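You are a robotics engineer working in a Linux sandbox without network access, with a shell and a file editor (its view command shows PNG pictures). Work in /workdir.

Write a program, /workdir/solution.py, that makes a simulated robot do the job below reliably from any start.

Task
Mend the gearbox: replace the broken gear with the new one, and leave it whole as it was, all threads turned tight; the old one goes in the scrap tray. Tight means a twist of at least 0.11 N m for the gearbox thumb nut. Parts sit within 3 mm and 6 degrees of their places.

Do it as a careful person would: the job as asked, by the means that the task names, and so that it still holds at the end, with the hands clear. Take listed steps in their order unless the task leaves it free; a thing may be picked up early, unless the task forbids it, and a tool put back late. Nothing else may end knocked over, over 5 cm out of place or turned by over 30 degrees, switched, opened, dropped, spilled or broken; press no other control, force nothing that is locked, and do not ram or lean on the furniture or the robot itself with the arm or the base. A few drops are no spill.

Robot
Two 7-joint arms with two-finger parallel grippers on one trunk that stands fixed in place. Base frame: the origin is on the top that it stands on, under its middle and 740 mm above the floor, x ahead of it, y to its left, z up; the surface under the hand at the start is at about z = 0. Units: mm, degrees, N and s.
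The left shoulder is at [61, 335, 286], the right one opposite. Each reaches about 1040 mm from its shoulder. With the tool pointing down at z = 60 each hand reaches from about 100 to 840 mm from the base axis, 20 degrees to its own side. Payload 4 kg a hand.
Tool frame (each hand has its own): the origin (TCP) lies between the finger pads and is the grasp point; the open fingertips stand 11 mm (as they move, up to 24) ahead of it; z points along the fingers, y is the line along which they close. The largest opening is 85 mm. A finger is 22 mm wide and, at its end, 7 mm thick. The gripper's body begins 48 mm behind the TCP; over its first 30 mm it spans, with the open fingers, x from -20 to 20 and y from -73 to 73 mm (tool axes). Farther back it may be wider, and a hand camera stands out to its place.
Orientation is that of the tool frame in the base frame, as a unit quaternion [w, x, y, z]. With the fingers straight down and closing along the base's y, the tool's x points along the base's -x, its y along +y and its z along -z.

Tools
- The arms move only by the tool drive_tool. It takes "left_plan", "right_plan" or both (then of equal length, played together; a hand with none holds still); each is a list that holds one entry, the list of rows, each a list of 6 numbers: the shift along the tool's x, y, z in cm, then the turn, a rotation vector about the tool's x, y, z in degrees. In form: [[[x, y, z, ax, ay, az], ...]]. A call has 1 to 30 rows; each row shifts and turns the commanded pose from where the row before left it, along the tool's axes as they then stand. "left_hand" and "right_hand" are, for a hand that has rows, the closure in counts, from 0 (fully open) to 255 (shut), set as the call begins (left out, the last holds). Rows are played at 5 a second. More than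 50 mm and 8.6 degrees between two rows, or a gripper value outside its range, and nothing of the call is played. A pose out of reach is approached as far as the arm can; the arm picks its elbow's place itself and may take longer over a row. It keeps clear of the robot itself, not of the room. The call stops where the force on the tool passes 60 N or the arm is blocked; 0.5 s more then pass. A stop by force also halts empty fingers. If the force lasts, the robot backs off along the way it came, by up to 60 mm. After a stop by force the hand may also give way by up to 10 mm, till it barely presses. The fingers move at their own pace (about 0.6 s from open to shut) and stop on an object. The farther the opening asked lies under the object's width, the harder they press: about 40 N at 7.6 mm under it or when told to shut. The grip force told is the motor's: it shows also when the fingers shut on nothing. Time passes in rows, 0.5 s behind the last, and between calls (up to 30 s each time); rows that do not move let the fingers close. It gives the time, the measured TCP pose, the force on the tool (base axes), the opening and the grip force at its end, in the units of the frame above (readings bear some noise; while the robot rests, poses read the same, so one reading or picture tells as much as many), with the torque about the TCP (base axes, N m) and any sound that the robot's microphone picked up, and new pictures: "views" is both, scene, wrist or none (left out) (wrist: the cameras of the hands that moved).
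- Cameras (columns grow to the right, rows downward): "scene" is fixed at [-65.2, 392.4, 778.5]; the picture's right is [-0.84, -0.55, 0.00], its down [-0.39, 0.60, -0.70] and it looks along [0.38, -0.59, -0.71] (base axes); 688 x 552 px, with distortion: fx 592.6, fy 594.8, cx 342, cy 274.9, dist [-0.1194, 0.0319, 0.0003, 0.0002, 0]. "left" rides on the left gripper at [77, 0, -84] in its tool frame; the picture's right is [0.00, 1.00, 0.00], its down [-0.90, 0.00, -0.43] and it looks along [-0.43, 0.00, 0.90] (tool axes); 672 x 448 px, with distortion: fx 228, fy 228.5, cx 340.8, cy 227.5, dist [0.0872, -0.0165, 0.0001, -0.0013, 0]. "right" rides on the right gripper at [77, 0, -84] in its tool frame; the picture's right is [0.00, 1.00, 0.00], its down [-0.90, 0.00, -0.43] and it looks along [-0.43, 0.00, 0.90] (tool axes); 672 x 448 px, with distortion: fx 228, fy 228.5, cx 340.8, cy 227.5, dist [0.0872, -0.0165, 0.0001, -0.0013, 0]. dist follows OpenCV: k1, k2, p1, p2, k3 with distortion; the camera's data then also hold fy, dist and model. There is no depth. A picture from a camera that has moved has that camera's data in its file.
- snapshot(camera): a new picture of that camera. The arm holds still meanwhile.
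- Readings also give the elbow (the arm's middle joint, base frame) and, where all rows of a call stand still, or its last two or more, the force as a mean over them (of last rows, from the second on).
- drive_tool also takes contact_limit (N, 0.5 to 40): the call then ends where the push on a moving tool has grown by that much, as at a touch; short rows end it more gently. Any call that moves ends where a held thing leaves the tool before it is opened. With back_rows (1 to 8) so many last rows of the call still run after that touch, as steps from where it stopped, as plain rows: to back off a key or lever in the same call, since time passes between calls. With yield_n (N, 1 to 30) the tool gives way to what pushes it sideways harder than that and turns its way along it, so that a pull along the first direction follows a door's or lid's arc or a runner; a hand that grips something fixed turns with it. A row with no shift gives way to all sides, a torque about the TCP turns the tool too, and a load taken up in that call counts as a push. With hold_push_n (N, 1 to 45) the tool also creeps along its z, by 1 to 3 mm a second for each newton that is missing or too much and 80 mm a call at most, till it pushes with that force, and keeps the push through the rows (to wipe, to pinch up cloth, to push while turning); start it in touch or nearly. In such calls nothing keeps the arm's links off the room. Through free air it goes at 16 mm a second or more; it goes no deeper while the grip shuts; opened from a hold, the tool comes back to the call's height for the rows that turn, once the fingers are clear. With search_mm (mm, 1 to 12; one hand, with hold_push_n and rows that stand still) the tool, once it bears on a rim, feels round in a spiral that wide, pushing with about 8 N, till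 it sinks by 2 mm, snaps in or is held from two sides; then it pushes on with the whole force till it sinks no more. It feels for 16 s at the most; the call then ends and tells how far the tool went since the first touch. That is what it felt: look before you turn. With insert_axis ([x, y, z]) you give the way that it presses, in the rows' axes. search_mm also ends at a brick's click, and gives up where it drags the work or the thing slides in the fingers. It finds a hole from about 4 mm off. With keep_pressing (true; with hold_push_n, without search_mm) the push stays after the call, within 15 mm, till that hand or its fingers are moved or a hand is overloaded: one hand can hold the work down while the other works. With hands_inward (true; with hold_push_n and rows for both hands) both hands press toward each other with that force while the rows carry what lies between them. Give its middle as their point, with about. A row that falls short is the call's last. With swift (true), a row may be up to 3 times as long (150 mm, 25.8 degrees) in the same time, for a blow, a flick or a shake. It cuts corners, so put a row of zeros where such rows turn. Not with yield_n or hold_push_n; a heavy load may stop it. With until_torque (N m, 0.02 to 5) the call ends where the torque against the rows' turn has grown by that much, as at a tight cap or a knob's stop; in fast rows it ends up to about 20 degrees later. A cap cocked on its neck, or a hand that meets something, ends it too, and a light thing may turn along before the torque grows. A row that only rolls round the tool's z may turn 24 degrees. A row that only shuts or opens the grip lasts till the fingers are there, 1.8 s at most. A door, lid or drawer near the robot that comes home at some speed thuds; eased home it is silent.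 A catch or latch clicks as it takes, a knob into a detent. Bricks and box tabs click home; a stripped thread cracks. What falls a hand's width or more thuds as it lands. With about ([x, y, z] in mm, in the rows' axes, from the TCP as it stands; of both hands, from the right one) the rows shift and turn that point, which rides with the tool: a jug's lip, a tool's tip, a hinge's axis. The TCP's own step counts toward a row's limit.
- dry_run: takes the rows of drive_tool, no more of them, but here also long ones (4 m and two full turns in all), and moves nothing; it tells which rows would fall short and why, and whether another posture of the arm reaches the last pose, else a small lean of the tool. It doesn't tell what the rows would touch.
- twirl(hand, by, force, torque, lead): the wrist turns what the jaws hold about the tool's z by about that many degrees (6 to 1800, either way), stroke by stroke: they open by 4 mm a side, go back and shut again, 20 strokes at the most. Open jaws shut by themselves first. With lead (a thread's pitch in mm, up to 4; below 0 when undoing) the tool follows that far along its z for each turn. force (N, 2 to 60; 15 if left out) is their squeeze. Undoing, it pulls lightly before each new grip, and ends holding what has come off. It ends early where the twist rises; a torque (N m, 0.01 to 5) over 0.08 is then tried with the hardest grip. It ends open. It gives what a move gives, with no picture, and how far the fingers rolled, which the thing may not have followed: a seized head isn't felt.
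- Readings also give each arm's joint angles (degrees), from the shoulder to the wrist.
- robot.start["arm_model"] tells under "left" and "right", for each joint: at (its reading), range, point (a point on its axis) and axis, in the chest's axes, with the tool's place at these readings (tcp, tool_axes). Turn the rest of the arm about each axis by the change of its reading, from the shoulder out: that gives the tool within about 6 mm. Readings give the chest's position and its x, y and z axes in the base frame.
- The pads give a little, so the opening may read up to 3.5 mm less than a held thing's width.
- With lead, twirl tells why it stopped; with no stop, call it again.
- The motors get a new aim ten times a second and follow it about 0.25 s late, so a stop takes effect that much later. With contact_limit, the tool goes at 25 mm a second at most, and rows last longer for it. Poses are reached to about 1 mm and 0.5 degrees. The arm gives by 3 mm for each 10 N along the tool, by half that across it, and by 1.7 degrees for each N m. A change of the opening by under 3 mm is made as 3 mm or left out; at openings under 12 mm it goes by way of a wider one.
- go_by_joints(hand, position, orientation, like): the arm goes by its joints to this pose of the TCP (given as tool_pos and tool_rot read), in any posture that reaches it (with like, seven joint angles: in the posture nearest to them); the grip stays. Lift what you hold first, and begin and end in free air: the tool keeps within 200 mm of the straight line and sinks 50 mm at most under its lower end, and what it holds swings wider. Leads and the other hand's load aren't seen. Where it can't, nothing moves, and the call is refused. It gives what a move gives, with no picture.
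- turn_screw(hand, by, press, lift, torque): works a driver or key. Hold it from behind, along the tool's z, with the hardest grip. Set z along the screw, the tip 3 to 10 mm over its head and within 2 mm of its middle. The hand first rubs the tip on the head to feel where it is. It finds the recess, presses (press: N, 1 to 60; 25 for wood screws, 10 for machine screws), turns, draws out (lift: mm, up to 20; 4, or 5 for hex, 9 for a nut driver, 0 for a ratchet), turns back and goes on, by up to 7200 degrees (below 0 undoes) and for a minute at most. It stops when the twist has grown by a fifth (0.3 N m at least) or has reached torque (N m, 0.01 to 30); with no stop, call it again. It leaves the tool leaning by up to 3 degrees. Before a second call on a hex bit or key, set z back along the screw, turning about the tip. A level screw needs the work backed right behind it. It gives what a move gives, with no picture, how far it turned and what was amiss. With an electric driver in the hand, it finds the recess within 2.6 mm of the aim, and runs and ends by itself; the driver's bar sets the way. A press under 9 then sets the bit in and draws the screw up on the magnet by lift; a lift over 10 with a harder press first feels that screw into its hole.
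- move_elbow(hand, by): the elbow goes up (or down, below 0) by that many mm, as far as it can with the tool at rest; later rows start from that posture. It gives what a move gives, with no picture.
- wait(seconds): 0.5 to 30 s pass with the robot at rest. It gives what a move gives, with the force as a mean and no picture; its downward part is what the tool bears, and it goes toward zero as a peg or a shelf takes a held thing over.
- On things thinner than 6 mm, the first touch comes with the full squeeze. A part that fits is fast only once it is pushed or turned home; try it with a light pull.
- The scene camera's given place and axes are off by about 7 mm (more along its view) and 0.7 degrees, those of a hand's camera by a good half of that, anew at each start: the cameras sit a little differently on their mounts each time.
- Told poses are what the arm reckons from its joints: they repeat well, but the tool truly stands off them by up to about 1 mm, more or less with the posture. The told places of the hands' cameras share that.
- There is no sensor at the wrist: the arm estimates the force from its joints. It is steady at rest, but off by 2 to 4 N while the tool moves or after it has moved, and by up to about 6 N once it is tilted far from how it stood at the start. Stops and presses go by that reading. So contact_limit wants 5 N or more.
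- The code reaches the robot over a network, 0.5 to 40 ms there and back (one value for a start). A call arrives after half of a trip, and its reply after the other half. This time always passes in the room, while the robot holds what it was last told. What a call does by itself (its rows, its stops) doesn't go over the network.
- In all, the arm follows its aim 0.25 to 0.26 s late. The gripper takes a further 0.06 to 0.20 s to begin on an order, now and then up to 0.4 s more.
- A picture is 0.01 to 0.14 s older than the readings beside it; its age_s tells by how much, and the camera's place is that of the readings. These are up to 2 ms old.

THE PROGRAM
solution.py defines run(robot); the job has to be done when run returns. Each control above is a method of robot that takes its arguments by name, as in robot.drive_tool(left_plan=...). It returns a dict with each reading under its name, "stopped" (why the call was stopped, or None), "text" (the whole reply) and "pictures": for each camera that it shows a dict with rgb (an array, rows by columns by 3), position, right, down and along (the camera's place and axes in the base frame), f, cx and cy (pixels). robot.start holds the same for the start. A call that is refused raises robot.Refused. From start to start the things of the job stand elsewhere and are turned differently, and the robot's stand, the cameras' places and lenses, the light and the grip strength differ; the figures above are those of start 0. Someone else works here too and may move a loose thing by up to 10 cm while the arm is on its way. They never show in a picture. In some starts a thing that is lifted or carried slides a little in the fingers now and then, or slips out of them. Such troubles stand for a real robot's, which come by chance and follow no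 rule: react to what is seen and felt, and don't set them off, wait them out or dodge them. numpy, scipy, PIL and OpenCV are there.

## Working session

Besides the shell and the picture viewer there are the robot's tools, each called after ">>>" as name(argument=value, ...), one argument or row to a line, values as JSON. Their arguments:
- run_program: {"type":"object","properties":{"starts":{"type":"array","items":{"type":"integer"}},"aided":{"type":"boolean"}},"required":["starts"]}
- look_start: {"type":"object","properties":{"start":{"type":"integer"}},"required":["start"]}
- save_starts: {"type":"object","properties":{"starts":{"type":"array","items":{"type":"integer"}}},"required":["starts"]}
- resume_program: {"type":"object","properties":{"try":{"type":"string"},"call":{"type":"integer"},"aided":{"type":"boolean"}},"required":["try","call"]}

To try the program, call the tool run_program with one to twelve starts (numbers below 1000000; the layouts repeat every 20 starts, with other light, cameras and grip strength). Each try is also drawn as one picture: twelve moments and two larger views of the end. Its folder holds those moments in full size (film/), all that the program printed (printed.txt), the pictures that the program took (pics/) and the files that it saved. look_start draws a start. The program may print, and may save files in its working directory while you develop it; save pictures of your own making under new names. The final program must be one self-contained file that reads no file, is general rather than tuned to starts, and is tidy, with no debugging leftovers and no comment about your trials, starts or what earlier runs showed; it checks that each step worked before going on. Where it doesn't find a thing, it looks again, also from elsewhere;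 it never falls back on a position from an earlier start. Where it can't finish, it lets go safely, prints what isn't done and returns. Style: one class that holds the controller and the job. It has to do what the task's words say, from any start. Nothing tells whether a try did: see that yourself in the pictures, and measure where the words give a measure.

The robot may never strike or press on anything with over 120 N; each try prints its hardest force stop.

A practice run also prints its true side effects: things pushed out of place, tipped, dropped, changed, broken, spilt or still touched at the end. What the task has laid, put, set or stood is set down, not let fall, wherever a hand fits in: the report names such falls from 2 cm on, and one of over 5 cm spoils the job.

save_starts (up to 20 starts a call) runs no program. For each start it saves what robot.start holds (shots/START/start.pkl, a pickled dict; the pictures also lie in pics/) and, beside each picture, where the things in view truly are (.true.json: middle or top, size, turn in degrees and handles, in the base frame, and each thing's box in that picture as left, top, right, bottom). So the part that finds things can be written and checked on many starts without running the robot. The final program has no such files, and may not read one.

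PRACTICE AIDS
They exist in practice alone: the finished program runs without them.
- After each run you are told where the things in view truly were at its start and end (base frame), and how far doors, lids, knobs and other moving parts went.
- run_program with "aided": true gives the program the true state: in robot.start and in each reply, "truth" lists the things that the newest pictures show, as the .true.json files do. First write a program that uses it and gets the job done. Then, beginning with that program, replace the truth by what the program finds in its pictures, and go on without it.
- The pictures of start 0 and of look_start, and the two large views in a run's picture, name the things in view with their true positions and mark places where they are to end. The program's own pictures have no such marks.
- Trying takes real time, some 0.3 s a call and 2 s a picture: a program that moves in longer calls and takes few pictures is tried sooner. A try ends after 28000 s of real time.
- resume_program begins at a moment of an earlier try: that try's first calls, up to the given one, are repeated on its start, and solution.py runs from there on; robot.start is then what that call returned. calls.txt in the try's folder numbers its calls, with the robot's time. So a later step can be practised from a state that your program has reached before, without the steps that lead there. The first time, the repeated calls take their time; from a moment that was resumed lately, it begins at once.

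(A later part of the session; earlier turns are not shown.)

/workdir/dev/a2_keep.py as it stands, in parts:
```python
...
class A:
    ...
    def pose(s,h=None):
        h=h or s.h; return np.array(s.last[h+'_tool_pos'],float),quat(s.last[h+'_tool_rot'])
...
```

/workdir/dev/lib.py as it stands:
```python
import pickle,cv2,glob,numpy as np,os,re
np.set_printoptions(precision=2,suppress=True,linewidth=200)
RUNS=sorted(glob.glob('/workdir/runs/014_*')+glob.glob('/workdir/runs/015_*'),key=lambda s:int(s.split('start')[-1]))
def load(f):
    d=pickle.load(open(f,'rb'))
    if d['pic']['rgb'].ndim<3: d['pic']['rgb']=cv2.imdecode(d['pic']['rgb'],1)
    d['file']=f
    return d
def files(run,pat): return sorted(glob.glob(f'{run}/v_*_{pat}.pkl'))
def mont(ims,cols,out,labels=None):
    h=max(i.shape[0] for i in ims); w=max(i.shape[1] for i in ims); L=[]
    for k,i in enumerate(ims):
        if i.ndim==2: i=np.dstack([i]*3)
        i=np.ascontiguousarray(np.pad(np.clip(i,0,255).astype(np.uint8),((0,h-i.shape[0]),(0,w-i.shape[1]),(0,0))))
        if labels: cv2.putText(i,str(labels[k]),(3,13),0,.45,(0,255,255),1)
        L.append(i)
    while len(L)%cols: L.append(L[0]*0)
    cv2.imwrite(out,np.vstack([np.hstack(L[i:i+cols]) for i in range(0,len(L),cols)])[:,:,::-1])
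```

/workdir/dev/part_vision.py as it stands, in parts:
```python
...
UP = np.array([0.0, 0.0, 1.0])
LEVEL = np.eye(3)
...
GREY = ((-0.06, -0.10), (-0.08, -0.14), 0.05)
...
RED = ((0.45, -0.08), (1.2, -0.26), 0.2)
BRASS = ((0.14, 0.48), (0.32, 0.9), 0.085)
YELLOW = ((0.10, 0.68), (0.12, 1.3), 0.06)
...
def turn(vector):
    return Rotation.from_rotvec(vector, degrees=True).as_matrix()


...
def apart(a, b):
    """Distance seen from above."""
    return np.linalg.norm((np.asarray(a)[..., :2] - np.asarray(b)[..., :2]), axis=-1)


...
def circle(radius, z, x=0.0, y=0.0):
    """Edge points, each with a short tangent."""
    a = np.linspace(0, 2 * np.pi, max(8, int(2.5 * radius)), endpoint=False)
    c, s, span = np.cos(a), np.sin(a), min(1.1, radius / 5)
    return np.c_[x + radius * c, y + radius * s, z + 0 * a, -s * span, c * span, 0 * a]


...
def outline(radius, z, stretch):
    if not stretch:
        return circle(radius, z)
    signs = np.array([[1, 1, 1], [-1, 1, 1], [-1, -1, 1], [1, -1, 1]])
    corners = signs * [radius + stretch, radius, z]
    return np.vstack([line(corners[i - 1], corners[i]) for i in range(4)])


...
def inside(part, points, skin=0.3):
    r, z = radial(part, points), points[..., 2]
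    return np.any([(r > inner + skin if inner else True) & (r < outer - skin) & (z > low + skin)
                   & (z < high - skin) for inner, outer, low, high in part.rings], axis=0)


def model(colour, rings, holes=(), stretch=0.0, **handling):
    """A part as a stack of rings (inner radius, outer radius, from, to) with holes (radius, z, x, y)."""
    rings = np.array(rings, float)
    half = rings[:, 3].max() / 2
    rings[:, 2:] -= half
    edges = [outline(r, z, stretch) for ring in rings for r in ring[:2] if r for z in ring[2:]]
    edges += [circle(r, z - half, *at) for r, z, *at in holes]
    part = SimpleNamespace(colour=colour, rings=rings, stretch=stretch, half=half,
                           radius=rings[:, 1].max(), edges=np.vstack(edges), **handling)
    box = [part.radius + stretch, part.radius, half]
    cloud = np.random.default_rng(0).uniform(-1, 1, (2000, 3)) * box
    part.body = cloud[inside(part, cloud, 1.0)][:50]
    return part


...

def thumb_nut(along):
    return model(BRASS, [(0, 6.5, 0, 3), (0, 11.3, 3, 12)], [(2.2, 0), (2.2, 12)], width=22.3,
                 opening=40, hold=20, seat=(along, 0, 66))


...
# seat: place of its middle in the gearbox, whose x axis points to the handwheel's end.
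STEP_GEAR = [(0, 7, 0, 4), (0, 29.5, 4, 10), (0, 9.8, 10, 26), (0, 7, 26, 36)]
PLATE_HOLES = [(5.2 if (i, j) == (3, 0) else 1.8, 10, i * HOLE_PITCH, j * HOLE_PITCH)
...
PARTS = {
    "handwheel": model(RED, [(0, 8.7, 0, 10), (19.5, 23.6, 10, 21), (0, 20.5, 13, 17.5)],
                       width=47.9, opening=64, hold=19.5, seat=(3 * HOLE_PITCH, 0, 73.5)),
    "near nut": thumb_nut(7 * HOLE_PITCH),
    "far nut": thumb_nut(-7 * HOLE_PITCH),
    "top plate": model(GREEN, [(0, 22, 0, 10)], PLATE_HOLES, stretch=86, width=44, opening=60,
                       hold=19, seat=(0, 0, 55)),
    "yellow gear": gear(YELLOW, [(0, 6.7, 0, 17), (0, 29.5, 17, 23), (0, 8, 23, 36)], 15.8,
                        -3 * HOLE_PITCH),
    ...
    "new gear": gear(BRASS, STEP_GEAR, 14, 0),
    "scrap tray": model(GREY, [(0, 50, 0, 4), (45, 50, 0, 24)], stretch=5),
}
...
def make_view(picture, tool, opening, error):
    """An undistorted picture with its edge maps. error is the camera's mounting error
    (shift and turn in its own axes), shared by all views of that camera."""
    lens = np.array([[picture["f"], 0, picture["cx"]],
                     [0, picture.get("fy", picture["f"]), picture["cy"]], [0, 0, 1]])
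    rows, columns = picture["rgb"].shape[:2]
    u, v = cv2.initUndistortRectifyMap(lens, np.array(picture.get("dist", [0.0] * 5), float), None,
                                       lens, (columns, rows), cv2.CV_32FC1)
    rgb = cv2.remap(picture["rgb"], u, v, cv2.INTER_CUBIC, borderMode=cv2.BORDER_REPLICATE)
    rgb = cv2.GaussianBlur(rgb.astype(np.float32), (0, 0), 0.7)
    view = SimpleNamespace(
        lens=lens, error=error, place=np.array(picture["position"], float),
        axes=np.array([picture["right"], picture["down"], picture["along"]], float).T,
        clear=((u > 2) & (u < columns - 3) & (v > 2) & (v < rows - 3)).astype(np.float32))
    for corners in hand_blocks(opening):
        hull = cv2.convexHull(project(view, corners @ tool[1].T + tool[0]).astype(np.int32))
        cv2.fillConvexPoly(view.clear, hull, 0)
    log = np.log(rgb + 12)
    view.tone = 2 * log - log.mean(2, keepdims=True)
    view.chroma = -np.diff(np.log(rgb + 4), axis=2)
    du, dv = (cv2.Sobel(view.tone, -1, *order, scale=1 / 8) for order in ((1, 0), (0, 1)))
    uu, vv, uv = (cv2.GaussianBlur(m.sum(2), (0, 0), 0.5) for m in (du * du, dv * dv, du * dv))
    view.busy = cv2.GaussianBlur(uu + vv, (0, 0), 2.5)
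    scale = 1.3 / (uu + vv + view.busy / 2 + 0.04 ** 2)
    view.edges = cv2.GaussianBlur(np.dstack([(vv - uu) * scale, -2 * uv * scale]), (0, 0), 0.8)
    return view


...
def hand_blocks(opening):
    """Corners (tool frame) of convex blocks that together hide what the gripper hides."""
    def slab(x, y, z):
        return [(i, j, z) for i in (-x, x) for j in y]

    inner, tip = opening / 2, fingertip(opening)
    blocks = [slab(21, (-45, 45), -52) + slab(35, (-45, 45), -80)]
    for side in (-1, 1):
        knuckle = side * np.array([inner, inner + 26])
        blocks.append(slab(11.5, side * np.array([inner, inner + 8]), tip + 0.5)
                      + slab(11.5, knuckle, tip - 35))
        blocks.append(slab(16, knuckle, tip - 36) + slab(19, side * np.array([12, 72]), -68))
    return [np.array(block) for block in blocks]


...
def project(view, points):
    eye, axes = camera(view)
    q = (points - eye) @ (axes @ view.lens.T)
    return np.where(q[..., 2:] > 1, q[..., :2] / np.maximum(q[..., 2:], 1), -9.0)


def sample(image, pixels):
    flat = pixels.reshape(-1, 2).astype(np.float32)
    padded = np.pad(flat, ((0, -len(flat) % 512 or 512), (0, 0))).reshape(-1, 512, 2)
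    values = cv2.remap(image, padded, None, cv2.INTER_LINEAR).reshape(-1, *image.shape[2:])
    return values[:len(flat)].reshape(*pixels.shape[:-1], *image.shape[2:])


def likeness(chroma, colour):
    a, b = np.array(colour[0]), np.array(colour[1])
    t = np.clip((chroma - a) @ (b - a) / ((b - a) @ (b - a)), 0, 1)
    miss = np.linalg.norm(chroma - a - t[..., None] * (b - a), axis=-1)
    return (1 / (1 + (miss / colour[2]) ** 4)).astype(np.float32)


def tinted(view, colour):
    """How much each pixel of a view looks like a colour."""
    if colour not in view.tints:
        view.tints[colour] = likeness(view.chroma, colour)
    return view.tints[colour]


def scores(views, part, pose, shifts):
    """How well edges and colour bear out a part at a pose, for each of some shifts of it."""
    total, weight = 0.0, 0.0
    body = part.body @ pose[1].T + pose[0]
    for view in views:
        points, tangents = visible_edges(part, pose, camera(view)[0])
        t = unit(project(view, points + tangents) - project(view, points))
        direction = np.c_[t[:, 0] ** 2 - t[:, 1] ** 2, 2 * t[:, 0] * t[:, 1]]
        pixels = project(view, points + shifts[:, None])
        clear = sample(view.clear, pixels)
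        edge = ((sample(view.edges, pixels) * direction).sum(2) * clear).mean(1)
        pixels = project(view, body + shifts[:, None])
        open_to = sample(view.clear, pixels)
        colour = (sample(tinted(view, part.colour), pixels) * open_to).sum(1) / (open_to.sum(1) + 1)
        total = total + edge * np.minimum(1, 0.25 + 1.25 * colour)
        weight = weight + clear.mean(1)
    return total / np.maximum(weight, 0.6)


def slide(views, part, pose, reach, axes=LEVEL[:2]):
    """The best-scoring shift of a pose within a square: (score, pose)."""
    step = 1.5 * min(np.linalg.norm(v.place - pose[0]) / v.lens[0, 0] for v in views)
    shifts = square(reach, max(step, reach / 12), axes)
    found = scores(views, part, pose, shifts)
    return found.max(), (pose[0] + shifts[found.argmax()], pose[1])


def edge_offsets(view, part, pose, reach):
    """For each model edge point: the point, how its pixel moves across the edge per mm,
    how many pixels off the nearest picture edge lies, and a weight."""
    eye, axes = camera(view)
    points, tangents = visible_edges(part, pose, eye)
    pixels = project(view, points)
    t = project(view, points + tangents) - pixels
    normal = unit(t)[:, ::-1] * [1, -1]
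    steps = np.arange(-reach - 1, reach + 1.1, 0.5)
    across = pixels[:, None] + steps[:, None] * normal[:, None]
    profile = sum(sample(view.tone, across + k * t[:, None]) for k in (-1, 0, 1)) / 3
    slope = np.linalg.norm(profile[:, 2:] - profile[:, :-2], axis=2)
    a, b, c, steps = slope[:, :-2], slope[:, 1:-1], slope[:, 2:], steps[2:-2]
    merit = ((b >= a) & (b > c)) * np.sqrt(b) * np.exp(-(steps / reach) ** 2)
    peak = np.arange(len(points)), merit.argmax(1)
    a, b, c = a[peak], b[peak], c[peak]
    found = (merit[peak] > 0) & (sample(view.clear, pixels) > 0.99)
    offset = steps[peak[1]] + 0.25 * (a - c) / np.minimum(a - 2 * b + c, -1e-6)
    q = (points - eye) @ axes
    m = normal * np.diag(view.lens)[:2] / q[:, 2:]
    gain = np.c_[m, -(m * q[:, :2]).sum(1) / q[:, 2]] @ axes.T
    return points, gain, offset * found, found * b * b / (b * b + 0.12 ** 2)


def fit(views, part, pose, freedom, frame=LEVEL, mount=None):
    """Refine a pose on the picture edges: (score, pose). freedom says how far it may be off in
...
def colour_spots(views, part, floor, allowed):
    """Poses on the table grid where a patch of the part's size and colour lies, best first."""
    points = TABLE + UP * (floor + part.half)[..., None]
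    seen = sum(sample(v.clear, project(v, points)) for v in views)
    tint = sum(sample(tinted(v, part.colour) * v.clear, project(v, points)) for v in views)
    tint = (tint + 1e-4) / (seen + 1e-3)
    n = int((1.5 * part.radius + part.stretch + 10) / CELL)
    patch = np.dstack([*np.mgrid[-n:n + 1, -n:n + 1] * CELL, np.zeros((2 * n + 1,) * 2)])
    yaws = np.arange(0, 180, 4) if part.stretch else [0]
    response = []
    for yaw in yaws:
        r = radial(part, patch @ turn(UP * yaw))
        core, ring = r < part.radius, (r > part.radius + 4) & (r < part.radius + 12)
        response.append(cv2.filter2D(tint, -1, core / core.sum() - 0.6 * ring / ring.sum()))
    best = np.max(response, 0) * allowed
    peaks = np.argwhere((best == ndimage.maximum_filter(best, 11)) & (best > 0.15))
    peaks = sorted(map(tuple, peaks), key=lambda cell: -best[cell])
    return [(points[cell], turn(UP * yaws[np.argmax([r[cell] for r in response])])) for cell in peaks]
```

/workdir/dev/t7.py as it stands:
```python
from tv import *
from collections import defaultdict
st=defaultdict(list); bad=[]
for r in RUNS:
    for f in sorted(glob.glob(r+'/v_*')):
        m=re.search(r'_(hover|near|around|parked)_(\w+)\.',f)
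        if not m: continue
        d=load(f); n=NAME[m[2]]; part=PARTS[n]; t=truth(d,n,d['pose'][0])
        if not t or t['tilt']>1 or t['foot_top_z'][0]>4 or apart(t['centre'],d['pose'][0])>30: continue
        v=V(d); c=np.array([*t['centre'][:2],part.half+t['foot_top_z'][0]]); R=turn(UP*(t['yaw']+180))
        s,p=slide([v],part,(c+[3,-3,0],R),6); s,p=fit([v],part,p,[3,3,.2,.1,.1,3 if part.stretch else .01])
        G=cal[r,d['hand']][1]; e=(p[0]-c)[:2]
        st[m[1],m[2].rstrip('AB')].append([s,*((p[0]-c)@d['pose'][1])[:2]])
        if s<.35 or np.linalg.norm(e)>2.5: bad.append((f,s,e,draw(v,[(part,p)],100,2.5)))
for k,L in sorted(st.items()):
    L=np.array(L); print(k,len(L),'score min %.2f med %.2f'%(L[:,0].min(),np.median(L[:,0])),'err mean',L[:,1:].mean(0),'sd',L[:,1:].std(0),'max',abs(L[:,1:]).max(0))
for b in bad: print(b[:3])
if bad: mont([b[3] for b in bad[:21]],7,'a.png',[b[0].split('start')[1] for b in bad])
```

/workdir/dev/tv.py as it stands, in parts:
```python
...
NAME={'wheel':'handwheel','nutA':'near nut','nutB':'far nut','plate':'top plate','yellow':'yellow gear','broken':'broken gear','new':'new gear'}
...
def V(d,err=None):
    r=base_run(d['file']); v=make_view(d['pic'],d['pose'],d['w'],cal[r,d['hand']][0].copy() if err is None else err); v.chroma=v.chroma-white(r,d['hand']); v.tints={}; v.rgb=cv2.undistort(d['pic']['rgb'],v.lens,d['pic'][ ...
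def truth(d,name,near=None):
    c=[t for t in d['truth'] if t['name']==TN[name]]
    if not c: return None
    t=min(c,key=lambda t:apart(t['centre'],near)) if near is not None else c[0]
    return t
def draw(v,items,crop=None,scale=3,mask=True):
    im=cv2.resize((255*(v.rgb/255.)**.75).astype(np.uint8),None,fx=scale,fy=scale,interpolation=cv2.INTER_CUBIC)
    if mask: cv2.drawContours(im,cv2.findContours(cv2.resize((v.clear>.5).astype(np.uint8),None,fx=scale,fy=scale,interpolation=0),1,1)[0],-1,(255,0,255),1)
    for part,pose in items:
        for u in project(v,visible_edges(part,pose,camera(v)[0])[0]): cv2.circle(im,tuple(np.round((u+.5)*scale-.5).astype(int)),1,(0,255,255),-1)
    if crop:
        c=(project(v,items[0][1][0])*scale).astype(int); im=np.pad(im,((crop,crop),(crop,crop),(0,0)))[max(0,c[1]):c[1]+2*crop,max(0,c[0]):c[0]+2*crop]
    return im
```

View /workdir/dev/a.png

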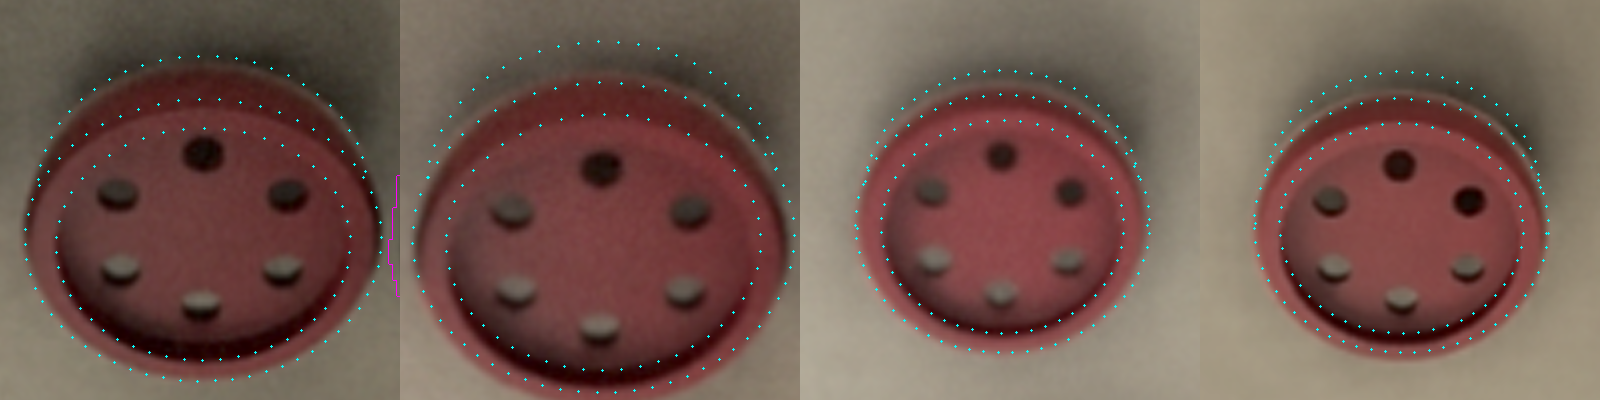

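```bash
cd /workdir/dev; cat > t8.py <<'EOF'
from tv import *
import random
def data(n,key,pats,N=36):
    fs=[f for r in RUNS for p in pats for f in files(r,p+'_'+key)]; random.seed(1); random.shuffle(fs); out=[]
    for f in fs:
        d=load(f); t=truth(d,n,d['pose'][0])
        if t and t['tilt']<2:
            v=V(d); del v.rgb,v.busy; tinted(v,PARTS[n].colour); out.append((v,np.array(t['centre'],float),turn(UP*(t['yaw']+180)),t['foot_top_z'][0]))
        if len(out)>=N: break
    return out
def opt(n,D,make,x):
    def ev(x):
        part=make(*x); return np.mean([fit([v],part,(c if foot>5 else np.r_[c[:2],foot+part.half],R),[1.5,1.5,.5 if foot>5 else .2,.1,.1,3 if part.stretch else .01])[0] for v,c,R,foot in D])
    x=np.array(x,float); best=ev(x); print(n,'start %.3f'%best)
    for step in(1,.5,.25):
        for i in range(len(x)):
            for sg in(1,-1):
                while True:
                    y=x.copy(); y[i]+=sg*step; e=ev(y)
                    if e>best+2e-4: best,x=e,y
                    else: break
    print(n,x,'%.3f'%best,flush=True)
opt('wheel',data('handwheel','wheel',['near','around','over','hover']),lambda a,b,c,d:model(RED,[(0,8.7,0,10),(a,b,c,21),(0,a+1,13,d)]),[19.5,23,10,16])
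opt('tray',data('scrap tray','broken',['parked','over'],14)+data('scrap tray','',['tray'],14),lambda a,b,c:model(GREY,[(0,b,0,c),(a,b,0,24)],stretch=5),[46,50,4])
opt('new',data('new gear','new',['near','around','over','hover']),lambda a,b,c,d,e,f:model(BRASS,[(0,7,0,b),(0,a,b,c),(0,d,c,26),(0,e,26,36)],[(f,0),(f,36)]),[29.5,4,10,9.8,7,2.3])
opt('yellow',data('yellow gear','yellow',['near','around','over','hover']),lambda a,b,c,e,f:model(YELLOW,[(0,6.7,0,b),(0,a,b,c),(0,e,c,36)],[(f,0),(f,36)]),[29.5,17,23,8,2.3])
opt('nut',data('near nut','nutA',['near','around','over','hover']),lambda a,b,f:model(BRASS,[(0,6.5,0,b),(0,a,b,12)],[(f,0),(f,12)]),[11.3,3,2.2])
EOF
time python t8.py
```

```text
wheel start 0.705
wheel [19.   22.75 12.25 17.  ] 0.727
tray start 0.488
tray [47.75 48.5   3.5 ] 0.619
new start 0.545
new [29.5   5.5   9.75 10.3   6.75  2.3 ] 0.556
yellow start 0.516
yellow [29.5  18.25 22.5   7.75  2.3 ] 0.567
nut start 0.730
nut [11.3  3.   2.2] 0.730
real	0m57.007s
user	0m56.296s
sys	0m1.829s
```

```bash
cd /workdir/dev; python - <<'EOF'
s=open('part_vision.py').read()
s=s.replace("[(0, 8.7, 0, 10), (19.5, 23.6, 10, 21), (0, 20.5, 13, 17.5)]","[(0, 8.7, 0, 13), (19, 22.9, 11.7, 21), (0, 20, 13, 17)]")
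s=s.replace("STEP_GEAR = [(0, 7, 0, 4), (0, 29.5, 4, 10), (0, 9.8, 10, 26), (0, 7, 26, 36)]","STEP_GEAR = [(0, 7, 0, 5), (0, 29.5, 5, 10), (0, 10.2, 10, 26), (0, 6.8, 26, 36)]")
s=s.replace("[(0, 6.7, 0, 17), (0, 29.5, 17, 23), (0, 8, 23, 36)]","[(0, 6.7, 0, 18), (0, 29.5, 18, 23), (0, 7.8, 23, 36)]")
s=s.replace("[(0, 50, 0, 4), (45, 50, 0, 24)]","[(0, 48, 0, 3.5), (47, 49, 0, 24)]")
s=s.replace("""        view.tints[colour] = likeness(view.chroma, colour)
""","""        view.tints[colour] = cv2.dilate(likeness(view.chroma, colour), np.ones((3, 3)))
""")
s=s.replace("""        edge = ((sample(view.edges, pixels) * direction).sum(2) * clear).mean(1)
        pixels = project(view, body + shifts[:, None])
        open_to = sample(view.clear, pixels)
        colour = (sample(tinted(view, part.colour), pixels) * open_to).sum(1) / (open_to.sum(1) + 1)
""","""        tint = tinted(view, part.colour)
        edge = (sample(view.edges, pixels) * direction).sum(2) * (0.3 + 0.7 * sample(tint, pixels))
        edge = (edge * clear).mean(1)
        pixels = project(view, body + shifts[:, None])
        shown = sample(view.clear, pixels)
        colour = (sample(tint, pixels) * shown).sum(1) / (shown.sum(1) + 1)
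""")
open('part_vision.py','w').write(s)
EOF
python t7.py | cut -c1-130; cat > t9.py <<'EOF'
from tv import *
from collections import defaultdict
st=defaultdict(list); bad=[]
def inhand(v,part,tool,prior):
    place,rot=tool[0]+tool[1]@prior[0],tool[1]@prior[1]; T=tool[1]
    c=max((slide([v],part,(place,turn(T[:,1]*a)@rot),6,T.T[[0,2]]) for a in(-8,0,8)),key=lambda x:x[0])
    return fit([v],part,c[1],[3,.7,3,.5,5,.5],T)
for r in RUNS:
    if r.endswith('014_start1'): continue
    for f in sorted(glob.glob(r+'/v_*')):
        m=re.search(r'_(held|over)_(\w+)\.',f)
        if not m: continue
        d=load(f); n=NAME[m[2]]; part=PARTS[n]; t=truth(d,n,d['pose'][0]); p0,T=d['pose']
        if not t or apart(t['centre'],p0)>30: continue
        v=V(d); R=turn(UP*(t['yaw']+180))
        s,p=inhand(v,part,d['pose'],(np.array([0,0,part.hold]),T.T@R))
        rel=(p[0]-p0)@T-[0,0,part.hold]; e=(p[0]-t['centre'])@T; pitch=np.degrees((p[1][:,2]@T)[0])
        st[m[2].rstrip('AB')].append([s,*e,pitch,*rel])
        if s<.3 or np.linalg.norm(e)>3 or abs(pitch)>4: bad.append((f[-32:],round(s,2),e,pitch.round(1),t['tilt'],draw(v,[(part,p)],130,2)))
for k,L in sorted(st.items()):
    L=np.array(L); print(k,len(L),'score min %.2f med %.2f'%(L[:,0].min(),np.median(L[:,0])),'err mean',L[:,1:5].mean(0),'sd',L[:,1:5].std(0),'rel',np.median(L[:,5:],0),L[:,5:].std(0))
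print(len(bad))
for b in bad[:20]: print(b[:5])
if bad: mont([b[5] for b in bad[:15]],5,'a.png',[b[0] for b in bad])
EOF
python t9.py
```

```text
('around', 'new') 14 score min 0.33 med 0.42 err mean [-0.29  0.06] sd [0.66 0.72] max [1.61 1.65]
('around', 'nut') 28 score min 0.62 med 0.72 err mean [-0.18  0.18] sd [0.64 0.74] max [1.33 1.47]
('around', 'plate') 13 score min 0.66 med 0.72 err mean [0.04 0.45] sd [0.62 0.65] max [1.13 1.62]
('around', 'wheel') 13 score min 0.69 med 0.75 err mean [-0.43  0.31] sd [0.56 0.96] max [1.5  2.51]
('around', 'yellow') 13 score min 0.36 med 0.40 err mean [-0.05  0.25] sd [0.8  0.66] max [1.36 1.1 ]
('hover', 'new') 15 score min 0.40 med 0.47 err mean [-0.58 -0.09] sd [0.69 0.71] max [1.84 1.32]
('hover', 'nut') 29 score min 0.50 med 0.63 err mean [-0.08  0.22] sd [0.67 0.66] max [1.7  1.22]
('hover', 'plate') 13 score min 0.54 med 0.56 err mean [-0.2   0.43] sd [0.69 0.79] max [1.52 2.  ]
('hover', 'wheel') 13 score min 0.78 med 0.80 err mean [-0.49  0.4 ] sd [0.62 0.91] max [1.69 1.85]
('hover', 'yellow') 13 score min 0.42 med 0.45 err mean [-0.34  0.34] sd [0.8 0.7] max [1.83 1.23]
('near', 'new') 14 score min 0.36 med 0.43 err mean [-0.23 -0.03] sd [0.59 0.64] max [1.47 1.2 ]
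('near', 'nut') 28 score min 0.53 med 0.66 err mean [-0.19  0.19] sd [0.69 0.69] max [1.46 1.5 ]
('near', 'plate') 13 score min 0.63 med 0.67 err mean [-0.14  0.4 ] sd [0.71 0.68] max [1.6  1.66]
('near', 'wheel') 13 score min 0.77 med 0.80 err mean [-0.35  0.33] sd [0.64 0.91] max [1.47 2.19]
('near', 'yellow') 13 score min 0.35 med 0.39 err mean [-0.1  0.3] sd [0.62 0.62] max [1.33 1.18]
('parked', 'broken') 13 score min 0.34 med 0.38 err mean [0.05 0.04] sd [0.8  0.86] max [1.65 1.87]
('parked', 'nut') 27 score min 0.55 med 0.65 err mean [-0.18  0.14] sd [0.7  0.72] max [1.59 1.4 ]
('parked', 'plate') 13 score min 0.62 med 0.65 err mean [-0.11  0.49] sd [0.67 0.7 ] max [1.5  1.75]
('parked', 'wheel') 15 score min 0.77 med 0.80 err mean [-0.15  0.27] sd [0.86 0.8 ] max [1.65 1.67]
('parked', 'yellow') 13 score min 0.38 med 0.40 err mean [-0.08  0.28] sd [0.61 0.64] max [1.31 1.15]
('/workdir/runs/015_start3/v_051_parked_broken.pkl', np.float64(0.33691143218623726), array([1.31, 0.41]))
('/workdir/runs/015_start3/v_099_around_wheel.pkl', np.float64(0.739247953139734), array([ 2.51, -1.13]))
('/workdir/runs/015_start7/v_054_around_new.pkl', np.float64(0.32790955274720857), array([ 0.25, -0.15]))
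('/workdir/runs/015_start7/v_061_near_yellow.pkl', np.float64(0.34819294337402584), array([-0.39,  0.44]))
('/workdir/runs/014_start17/v_061_near_yellow.pkl', np.float64(0.3498667495670507), array([-0.27,  0.49]))
broken 39 score min 0.21 med 0.32 err mean [-2.62  0.14  3.62 -1.15] sd [1.35 0.61 1.79 0.64] rel [-2.91  0.06  4.27] [1.5  0.47 1.79]
new 26 score min 0.25 med 0.39 err mean [-0.4   0.07  0.49  0.32] sd [0.55 0.62 0.84 0.77] rel [-0.34 -0.1   0.63] [0.67 0.45 1.06]
nut 106 score min 0.50 med 0.59 err mean [-2.07 -0.07  2.4   1.16] sd [1.41 0.73 1.32 1.89] rel [-1.8  -0.06  3.16] [1.42 0.48 1.73]
plate 65 score min 0.45 med 0.53 err mean [-0.04  0.36  0.53  0.15] sd [0.59 0.79 0.5  0.28] rel [0.05 0.19 0.67] [0.87 0.56 0.57]
wheel 68 score min 0.50 med 0.62 err mean [-0.    0.31  1.55 -2.4 ] sd [1.55 0.74 2.39 2.7 ] rel [-0.29  0.14  2.88] [1.64 0.5  2.54]
yellow 65 score min 0.24 med 0.37 err mean [-0.68  0.12  0.86  0.07] sd [0.88 0.71 1.39 3.01] rel [-0.63  0.18  1.38] [1.08 0.47 1.37]
146
('s/015_start1/v_021_over_nutA.pkl', np.float64(0.53), array([-2.94, -0.54,  3.66]), np.float64(0.1), 0)
('s/015_start1/v_027_over_nutB.pkl', np.float64(0.57), array([-3.34, -1.16,  3.27]), np.float64(1.1), 1)
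('015_start1/v_046_held_broken.pkl', np.float64(0.27), array([-2.51,  0.14,  4.49]), np.float64(-1.3), 0)
('015_start1/v_047_held_broken.pkl', np.float64(0.32), array([-3.07, -0.36,  5.82]), np.float64(-1.5), 0)
('015_start1/v_049_over_broken.pkl', np.float64(0.38), array([-0.84, -0.52,  2.89]), np.float64(-1.3), 0)
('015_start1/v_064_held_yellow.pkl', np.float64(0.5), array([-2.03, -0.22,  2.45]), np.float64(-1.9), 0)
('s/015_start1/v_080_held_nutA.pkl', np.float64(0.57), array([-3.79, -0.78,  3.56]), np.float64(1.7), 0)
('s/015_start1/v_090_held_nutB.pkl', np.float64(0.58), array([-3.58, -1.37,  2.83]), np.float64(1.0), 0)
('/014_start2/v_013_held_wheel.pkl', np.float64(0.62), array([-0.72,  0.46,  3.78]), np.float64(-4.1), 1)
('/014_start2/v_014_held_wheel.pkl', np.float64(0.63), array([-0.73,  0.95,  4.01]), np.float64(-4.1), 1)
('014_start2/v_046_held_broken.pkl', np.float64(0.26), array([-1.47,  0.29,  1.86]), np.float64(-0.1), 1)
('s/014_start2/v_099_held_nutB.pkl', np.float64(0.65), array([-2.1 ,  0.26,  2.44]), np.float64(2.0), 0)
('/014_start2/v_111_over_wheel.pkl', np.float64(0.62), array([-1.1 ,  0.94,  3.87]), np.float64(-3.9), 0)
('/015_start3/v_013_held_wheel.pkl', np.float64(0.64), array([-1.3 ,  1.08,  3.66]), np.float64(-3.6), 1)
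('/015_start3/v_015_over_wheel.pkl', np.float64(0.63), array([0.07, 1.31, 2.88]), np.float64(-3.9), 1)
('s/015_start3/v_020_held_nutA.pkl', np.float64(0.53), array([-3.73, -1.62,  3.26]), np.float64(1.0), 1)
('s/015_start3/v_027_over_nutB.pkl', np.float64(0.72), array([-3.  ,  1.41,  3.04]), np.float64(3.1), 0)
('015_start3/v_046_held_broken.pkl', np.float64(0.24), array([-3.49, -0.47,  5.17]), np.float64(-1.6), 0)
('015_start3/v_049_over_broken.pkl', np.float64(0.28), array([-1.41, -0.84,  1.28]), np.float64(-0.1), 0)
('015_start3/v_064_held_yellow.pkl', np.float64(0.35), array([ 0.08,  1.46, -4.47]), np.float64(10.1), 2)
```

```bash
cd /workdir; python - <<'EOF'
import re,glob,numpy as np
for f in sorted(glob.glob('runs/01[45]_*/printed.txt')):
    ref=None
    for l in open(f):
        m=re.match(r'\s+TRUTH (\d+) (\w+) (\w+) .* tilt (\d+) in tool \[(.*)\]',l)
        if not m: continue
        v=np.array(m[5].split(),float)
        if m[2]=='grasped': ref=(m[3],v,int(m[4]))
        elif m[2] in('held','over') and ref and ref[0]==m[3]:
            if np.linalg.norm(v-ref[1])>2 or abs(int(m[4])-ref[2])>1: print(f[5:-12],m[1],m[2],m[3],np.round(v-ref[1],1),'tilt',ref[2],m[4],'ref',ref[1])
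EOF
grep -nE "TRUTH 8[6-9]|TRUTH 9[0-3]" runs/015_start11/printed.txt | cut -c1-120
```

```text
014_start1 30 held plate [0.5 0.5 0.2] tilt 1 7 ref [ 0.7 -0.3 19.1]
014_start1 31 held plate [ 0.7  1.  -0.4] tilt 1 19 ref [ 0.7 -0.3 19.1]
014_start1 40 held broken [-0.1  0.   0. ] tilt 0 2 ref [ 0.9 -0.1 32.4]
014_start2 57 over new [ 0.2 -0.5  4.5] tilt 1 0 ref [-0.3  0.3 33.6]
015_start11 91 over nutB [-1.7  0.6 -2.2] tilt 1 1 ref [-0.4 -0.2 19.9]
015_start3 81 over nutA [1.4 2.5 0.4] tilt 1 0 ref [ 0.2 -1.4 19.2]
015_start3 91 over nutB [0.  2.  0.3] tilt 0 1 ref [-0.6 -0.7 20.7]
015_start7 27 over nutB [-0.5 -2.1  1. ] tilt 0 1 ref [ 1.1  1.  19.4]
313:    TRUTH 86 hover nutB [200.0, -96.0, 6.0] -156.0 tilt 0 in tool [  0.1  -1.1 118.2]
315:    TRUTH 87 near nutB [200.0, -96.0, 6.0] -156.0 tilt 0 in tool [-0.6 -0.1 50. ]
320:    TRUTH 88 around nutB [200.0, -96.0, 6.0] -156.0 tilt 0 in tool [-0.4  0.8 19.9]
322:    TRUTH 89 grasped nutB [199.0, -96.0, 6.0] -156.0 tilt 1 in tool [-0.4 -0.2 19.9]
324:    TRUTH 90 held nutB [200.0, -97.0, 91.0] -156.0 tilt 1 in tool [-0.8  0.6 19.9]
327:    TRUTH 91 over nutB [289.0, -87.0, 93.0] -41.0 tilt 1 in tool [-2.1  0.4 17.7]
332:    TRUTH 92 touch nutB [288.0, -89.0, 71.0] -41.0 tilt 0 in tool [-1.5  0.2 17.6]
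337:    TRUTH 93 in nutB [288.0, -89.0, 70.0] 46.0 tilt 0 in tool [-1.3 -0.4 17.3]
```

```bash
cd /workdir/dev; python - <<'EOF'
s=open('part_vision.py').read()
old=s[s.index("def model(colour"):s.index("def thumb_nut")]
new='''def model(colour, rings, holes=(), stretch=0.0, spins=(0,), **handling):
    """A part as a stack of rings (inner radius, outer radius, from, to) with holes
    (radius, z, x, y). spins are the turns about its axis that are worth trying."""
    rings = np.array(rings, float)
    half = rings[:, 3].max() / 2
    rings[:, 2:] -= half
    edges = [outline(r, z, stretch) for ring in rings for r in ring[:2] if r for z in ring[2:]]
    edges += [circle(r, z - half, *at) for r, z, *at in holes]
    part = SimpleNamespace(colour=colour, rings=rings, stretch=stretch, half=half, spins=spins,
                           radius=rings[:, 1].max(), edges=np.vstack(edges), **handling)
    box = [part.radius + stretch, part.radius, half]
    cloud = np.random.default_rng(0).uniform(-1, 1, (2000, 3)) * box
    part.body = cloud[inside(part, cloud, 1.0)][:50]
    return part


def bolt_circle(count, spread, radius, faces):
    angles = np.linspace(0, 2 * np.pi, count, endpoint=False)
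    return [(radius, z, spread * np.cos(a), spread * np.sin(a)) for a in angles for z in faces]


def gear(colour, rings, width, along):
    holes = [(2.3, 0), (2.3, 36)] + bolt_circle(8, 19, 2.8, rings[1][2:])
    return model(colour, rings, holes, spins=range(0, 45, 5), width=width, opening=34, hold=33,
                 seat=(along, 0, 40))


'''
s=s.replace(old,new)
s=s.replace("""(0, 20, 13, 17)],
                       width""","""(0, 20, 13, 17)],
                       bolt_circle(6, 13, 2.5, (13, 17)), spins=range(0, 60, 6),
                       width""")
old=s[s.index("    view = SimpleNamespace(\n        lens"):s.index("    log = np.log(rgb + 12)")]
new='''    view = SimpleNamespace(
        lens=lens, error=error, tool=tool, opening=opening, tints={},
        place=np.array(picture["position"], float),
        axes=np.array([picture["right"], picture["down"], picture["along"]], float).T)
    clear = ((u > 2) & (u < columns - 3) & (v > 2) & (v < rows - 3)).astype(np.float32)
    stages = []
    for corners in hand_blocks(opening):
        hull = cv2.convexHull(project(view, corners @ tool[1].T + tool[0]).astype(np.int32))
        stages.append(cv2.fillConvexPoly(clear, hull, 0).copy())
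    view.clear = np.dstack([stages[0], stages[-1]])
'''
s=s.replace(old,new)
s=s.replace('''"""Corners (tool frame) of convex blocks that together hide what the gripper hides."""''','''"""Corners (tool frame) of convex blocks that cover the gripper: its body, then the fingers."""''')
s=s.replace('''def likeness(chroma''','''def in_sight(view, points, pixels):
    """1 where points are in the picture and clear of the gripper; fingers hide nothing between them."""
    clear = sample(view.clear, pixels)
    between = abs((points - view.tool[0]) @ view.tool[1][:, 1]) < view.opening / 2 + 1
    return np.where(between, clear[..., 0], clear[..., 1])


def likeness(chroma''')
s=s.replace("clear = sample(view.clear, pixels)\n        tint","clear = in_sight(view, points + shifts[:, None], pixels)\n        tint")
s=s.replace("shown = sample(view.clear, pixels)","shown = in_sight(view, body + shifts[:, None], pixels)")
s=s.replace("(sample(view.clear, pixels) > 0.99)","(in_sight(view, points, pixels) > 0.99)")
s=s.replace("""    seen = sum(sample(v.clear, project(v, points)) for v in views)
    tint = sum(sample(tinted(v, part.colour) * v.clear, project(v, points)) for v in views)
""","""    seen = sum(sample(v.clear[..., 1], project(v, points)) for v in views)
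    tint = sum(sample(tinted(v, part.colour) * v.clear[..., 1], project(v, points)) for v in views)
""")
s=s.replace('''def edge_offsets(''','''def best(results):
    return max(results, key=lambda result: result[0])


def spin(views, part, pose, reach):
    """Like slide, but the part may also be turned about its own axis."""
    return best(slide(views, part, (pose[0], pose[1] @ turn(UP * a)), reach) for a in part.spins)


def edge_offsets(''')
s=s.replace("""    best = np.max(response, 0) * allowed
    peaks = np.argwhere((best == ndimage.maximum_filter(best, 11)) & (best > 0.15))
    peaks = sorted(map(tuple, peaks), key=lambda cell: -best[cell])""","""    top = np.max(response, 0) * allowed
    peaks = np.argwhere((top == ndimage.maximum_filter(top, 11)) & (top > 0.15))
    peaks = sorted(map(tuple, peaks), key=lambda cell: -top[cell])""")
open('part_vision.py','w').write(s)
s=open('tv.py').read().replace("(v.clear>.5)","(v.clear[...,1]>.5)"); open('tv.py','w').write(s)
s=open('t8.py').read()
s=s[:s.index("opt('wheel'")].replace("v=V(d); del","v=V(d); R=spin([v],PARTS[n],(np.array(t['centre'],float),LEVEL),2)[1][1]; del").replace("turn(UP*(t['yaw']+180))","R").replace("3 if part.stretch else .01","3")+'''
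opt('wheel',data('handwheel','wheel',['near','around','over','hover']),lambda a,b,c,d,e,f:model(RED,[(0,8.7,0,13),(a,b,c,21),(0,a+1,13,d)],bolt_circle(6,e,f,(13,d))),[19,22.9,11.7,17,13,2.5])
opt('new',data('new gear','new',['near','around','over','hover']),lambda a,b,c,e,f:model(BRASS,[(0,7,0,b),(0,a,b,c),(0,10.2,c,26),(0,6.8,26,36)],[(2.3,0),(2.3,36)]+bolt_circle(8,e,f,(b,c))),[29.5,5,10,19,2.8])
opt('yellow',data('yellow gear','yellow',['near','around','over','hover']),lambda a,b,c,e,f:model(YELLOW,[(0,6.7,0,b),(0,a,b,c),(0,7.8,c,36)],[(2.3,0),(2.3,36)]+bolt_circle(8,e,f,(b,c))),[29.5,18,23,19,2.8])
opt('nut',data('near nut','nutA',['near','around','over','hover']),lambda a,b,f:model(BRASS,[(0,6.5,0,b),(0,a,b,12)],[(f,0),(f,12)]),[11.3,3,2.2])
'''
open('t8.py','w').write(s)
EOF
time python t8.py
```

```text
wheel start 0.671
wheel [19.25 22.9  11.7  16.5  13.    3.  ] 0.690
new start 0.439
new [29.   10.    9.75 18.    2.8 ] 0.521
yellow start 0.404
yellow [29.   18.25 21.5  18.    3.3 ] 0.494
nut start 0.603
nut [10.8   3.    1.95] 0.666
real	1m5.647s
user	1m4.525s
sys	0m1.500s
```

```bash
cd /workdir/dev; sed -i 's/bolt_circle(8, 19, 2.8/bolt_circle(8, 18, 3/; s/bolt_circle(6, 13, 2.5, (13, 17))/bolt_circle(6, 13, 2.9, (13.5, 16.5))/; s/(19, 22.9, 11.7, 21), (0, 20, 13, 17)/(19.2, 22.9, 11.7, 21), (0, 20, 13.5, 16.5)/; s/(0, 8.7, 0, 13)/(0, 8.7, 0, 13.5)/; s/(0, 29.5, 5, 10)/(0, 29.2, 5, 10)/; s/(0, 29.5, 18, 23), (0, 7.8, 23, 36)/(0, 29.2, 18, 22.5), (0, 7.8, 22.5, 36)/; s/(0, 11.3, 3, 12)\], \[(2.2, 0), (2.2, 12)\]/(0, 11.1, 3, 12)], [(2, 0), (2, 12)]/' part_vision.py
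cat > t9.py <<'EOF'
from tv import *
from collections import defaultdict
st=defaultdict(list); bad=[]
def inhand(v,part,tool,prior):
    place,rot=tool[0]+tool[1]@prior[0],tool[1]@prior[1]; T=tool[1]
    if not part.stretch: rot=spin([v],part,(place,rot),3)[1][1]
    c=best(slide([v],part,(place,turn(T[:,1]*a)@rot),6,T.T[[0,2]]) for a in(0,))
    return fit([v],part,c[1],[3,1,3,1,3,3],T)
for r in RUNS:
    if r.endswith('014_start1'): continue
    for f in sorted(glob.glob(r+'/v_*')):
        m=re.search(r'_(grasped|held|over)_(\w+)\.',f)
        if not m: continue
        d=load(f); n=NAME[m[2]]; part=PARTS[n]; t=truth(d,n,d['pose'][0]); p0,T=d['pose']
        if not t or apart(t['centre'],p0)>30: continue
        v=V(d); R=turn(UP*(t['yaw']+180))
        s,p=inhand(v,part,d['pose'],(np.array([0,0,part.hold]),T.T@R))
        rel=(p[0]-p0)@T-[0,0,part.hold]; e=(p[0]-t['centre'])@T; pitch=np.degrees((p[1][:,2]@T)[0])
        if m[1]=='grasped': ref=np.r_[rel,pitch]; continue
        dif=np.r_[rel,pitch]-ref
        st[m[2].rstrip('AB')].append([s,*e,pitch,*dif])
        if s<.25 or np.linalg.norm(dif[:3])>2.2 or abs(pitch)>4: bad.append((f[-30:],round(float(s),2),e,dif,t['tilt'],draw(v,[(part,p)],130,2)))
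for k,L in sorted(st.items()):
    L=np.array(L); print(k,len(L),'score min %.2f med %.2f'%(L[:,0].min(),np.median(L[:,0])),'err mean',L[:,1:5].mean(0),'sd',L[:,1:5].std(0),'dif sd',L[:,5:].std(0))
print(len(bad))
for b in bad[:20]: print(*b[:5])
if bad: mont([b[5] for b in bad[:15]],5,'a.png',[b[0] for b in bad])
EOF
python t9.py
```

```text
broken 39 score min 0.28 med 0.35 err mean [-1.53  0.18  1.95 -0.51] sd [1.04 0.67 1.25 0.65] dif sd [0.83 0.23 1.09 0.6 ]
new 26 score min 0.34 med 0.42 err mean [ 0.18  0.08 -0.58  0.63] sd [0.55 0.64 0.8  0.72] dif sd [0.44 0.2  1.2  0.79]
nut 106 score min 0.54 med 0.60 err mean [-0.9  -0.03  0.83  1.12] sd [1.11 0.79 0.95 1.03] dif sd [1.14 0.65 1.08 1.09]
plate 65 score min 0.45 med 0.53 err mean [-0.05  0.36  0.54  0.14] sd [0.61 0.79 0.49 0.28] dif sd [0.27 0.24 0.36 0.26]
wheel 68 score min 0.56 med 0.63 err mean [-0.38  0.39  0.25 -0.08] sd [0.74 0.76 0.65 0.54] dif sd [0.49 0.17 0.6  0.51]
yellow 65 score min 0.34 med 0.41 err mean [ 0.09  0.16 -0.25  0.13] sd [0.77 0.73 0.56 0.66] dif sd [0.72 0.23 0.86 1.  ]
54
015_start1/v_021_over_nutA.pkl 0.55 [-2.12 -0.42  2.53] [-3.75 -0.02  4.05  1.27] 0
015_start1/v_027_over_nutB.pkl 0.57 [-1.68 -1.02  0.97] [-2.8   0.4   1.62  0.67] 1
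015_start1/v_080_held_nutA.pkl 0.57 [-2.65 -0.74  1.99] [-2.54 -0.32  3.66  0.42] 0
4_start2/v_047_held_broken.pkl 0.39 [ 0.01  0.56 -0.07] [ 1.2   0.04 -2.11 -0.27] 1
/014_start2/v_057_over_new.pkl 0.37 [-0.52  1.06 -0.6 ] [-0.1   0.22  5.09  0.02] 0
014_start2/v_099_held_nutB.pkl 0.64 [-0.95  0.38  0.92] [-1.3   0.19  1.8   0.82] 0
014_start2/v_100_over_nutB.pkl 0.55 [-0.86 -0.33  0.35] [-1.12 -0.73  1.83 -0.75] 0
015_start3/v_027_over_nutB.pkl 0.69 [-1.51  1.64  1.19] [-1.28  1.13  1.61  2.81] 0
5_start3/v_047_held_broken.pkl 0.33 [-0.64 -0.26 -0.18] [ 1.62  0.02 -2.46  1.54] 0
5_start3/v_065_over_yellow.pkl 0.41 [ 0.41  0.78 -0.86] [ 1.62  0.17 -1.51 -0.03] 2
015_start3/v_080_held_nutA.pkl 0.69 [-1.28  1.45  1.26] [-1.68  0.05  2.58  1.04] 1
015_start3/v_081_over_nutA.pkl 0.57 [-1.64 -1.52 -0.32] [-1.23 -0.92  1.6  -1.33] 0
015_start3/v_090_held_nutB.pkl 0.68 [-1.19  0.65  1.25] [-1.89 -0.22  2.43  0.73] 0
015_start3/v_091_over_nutB.pkl 0.62 [-0.74 -1.58 -0.07] [-1.74 -0.99  1.61 -0.69] 1
15_start3/v_101_held_wheel.pkl 0.63 [-0.15  2.52 -1.16] [ 1.62 -0.04 -1.92 -0.67] 0
015_start4/v_081_over_nutA.pkl 0.57 [-1.92  0.93  1.43] [-2.52  0.15  1.41  0.8 ] 0
015_start4/v_090_held_nutB.pkl 0.68 [0.07 0.21 0.92] [-1.26 -0.21  1.84  0.42] 1
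015_start4/v_091_over_nutB.pkl 0.6 [-1.93  1.07  0.92] [-2.49  0.16  2.34 -0.08] 1
15_start5/v_015_over_wheel.pkl 0.62 [ 0.84  1.16 -1.69] [ 1.63 -0.01 -1.72 -0.53] 1
5_start5/v_049_over_broken.pkl 0.38 [-0.39 -0.33  0.94] [ 1.51 -0.23 -2.09 -0.08] 0
```

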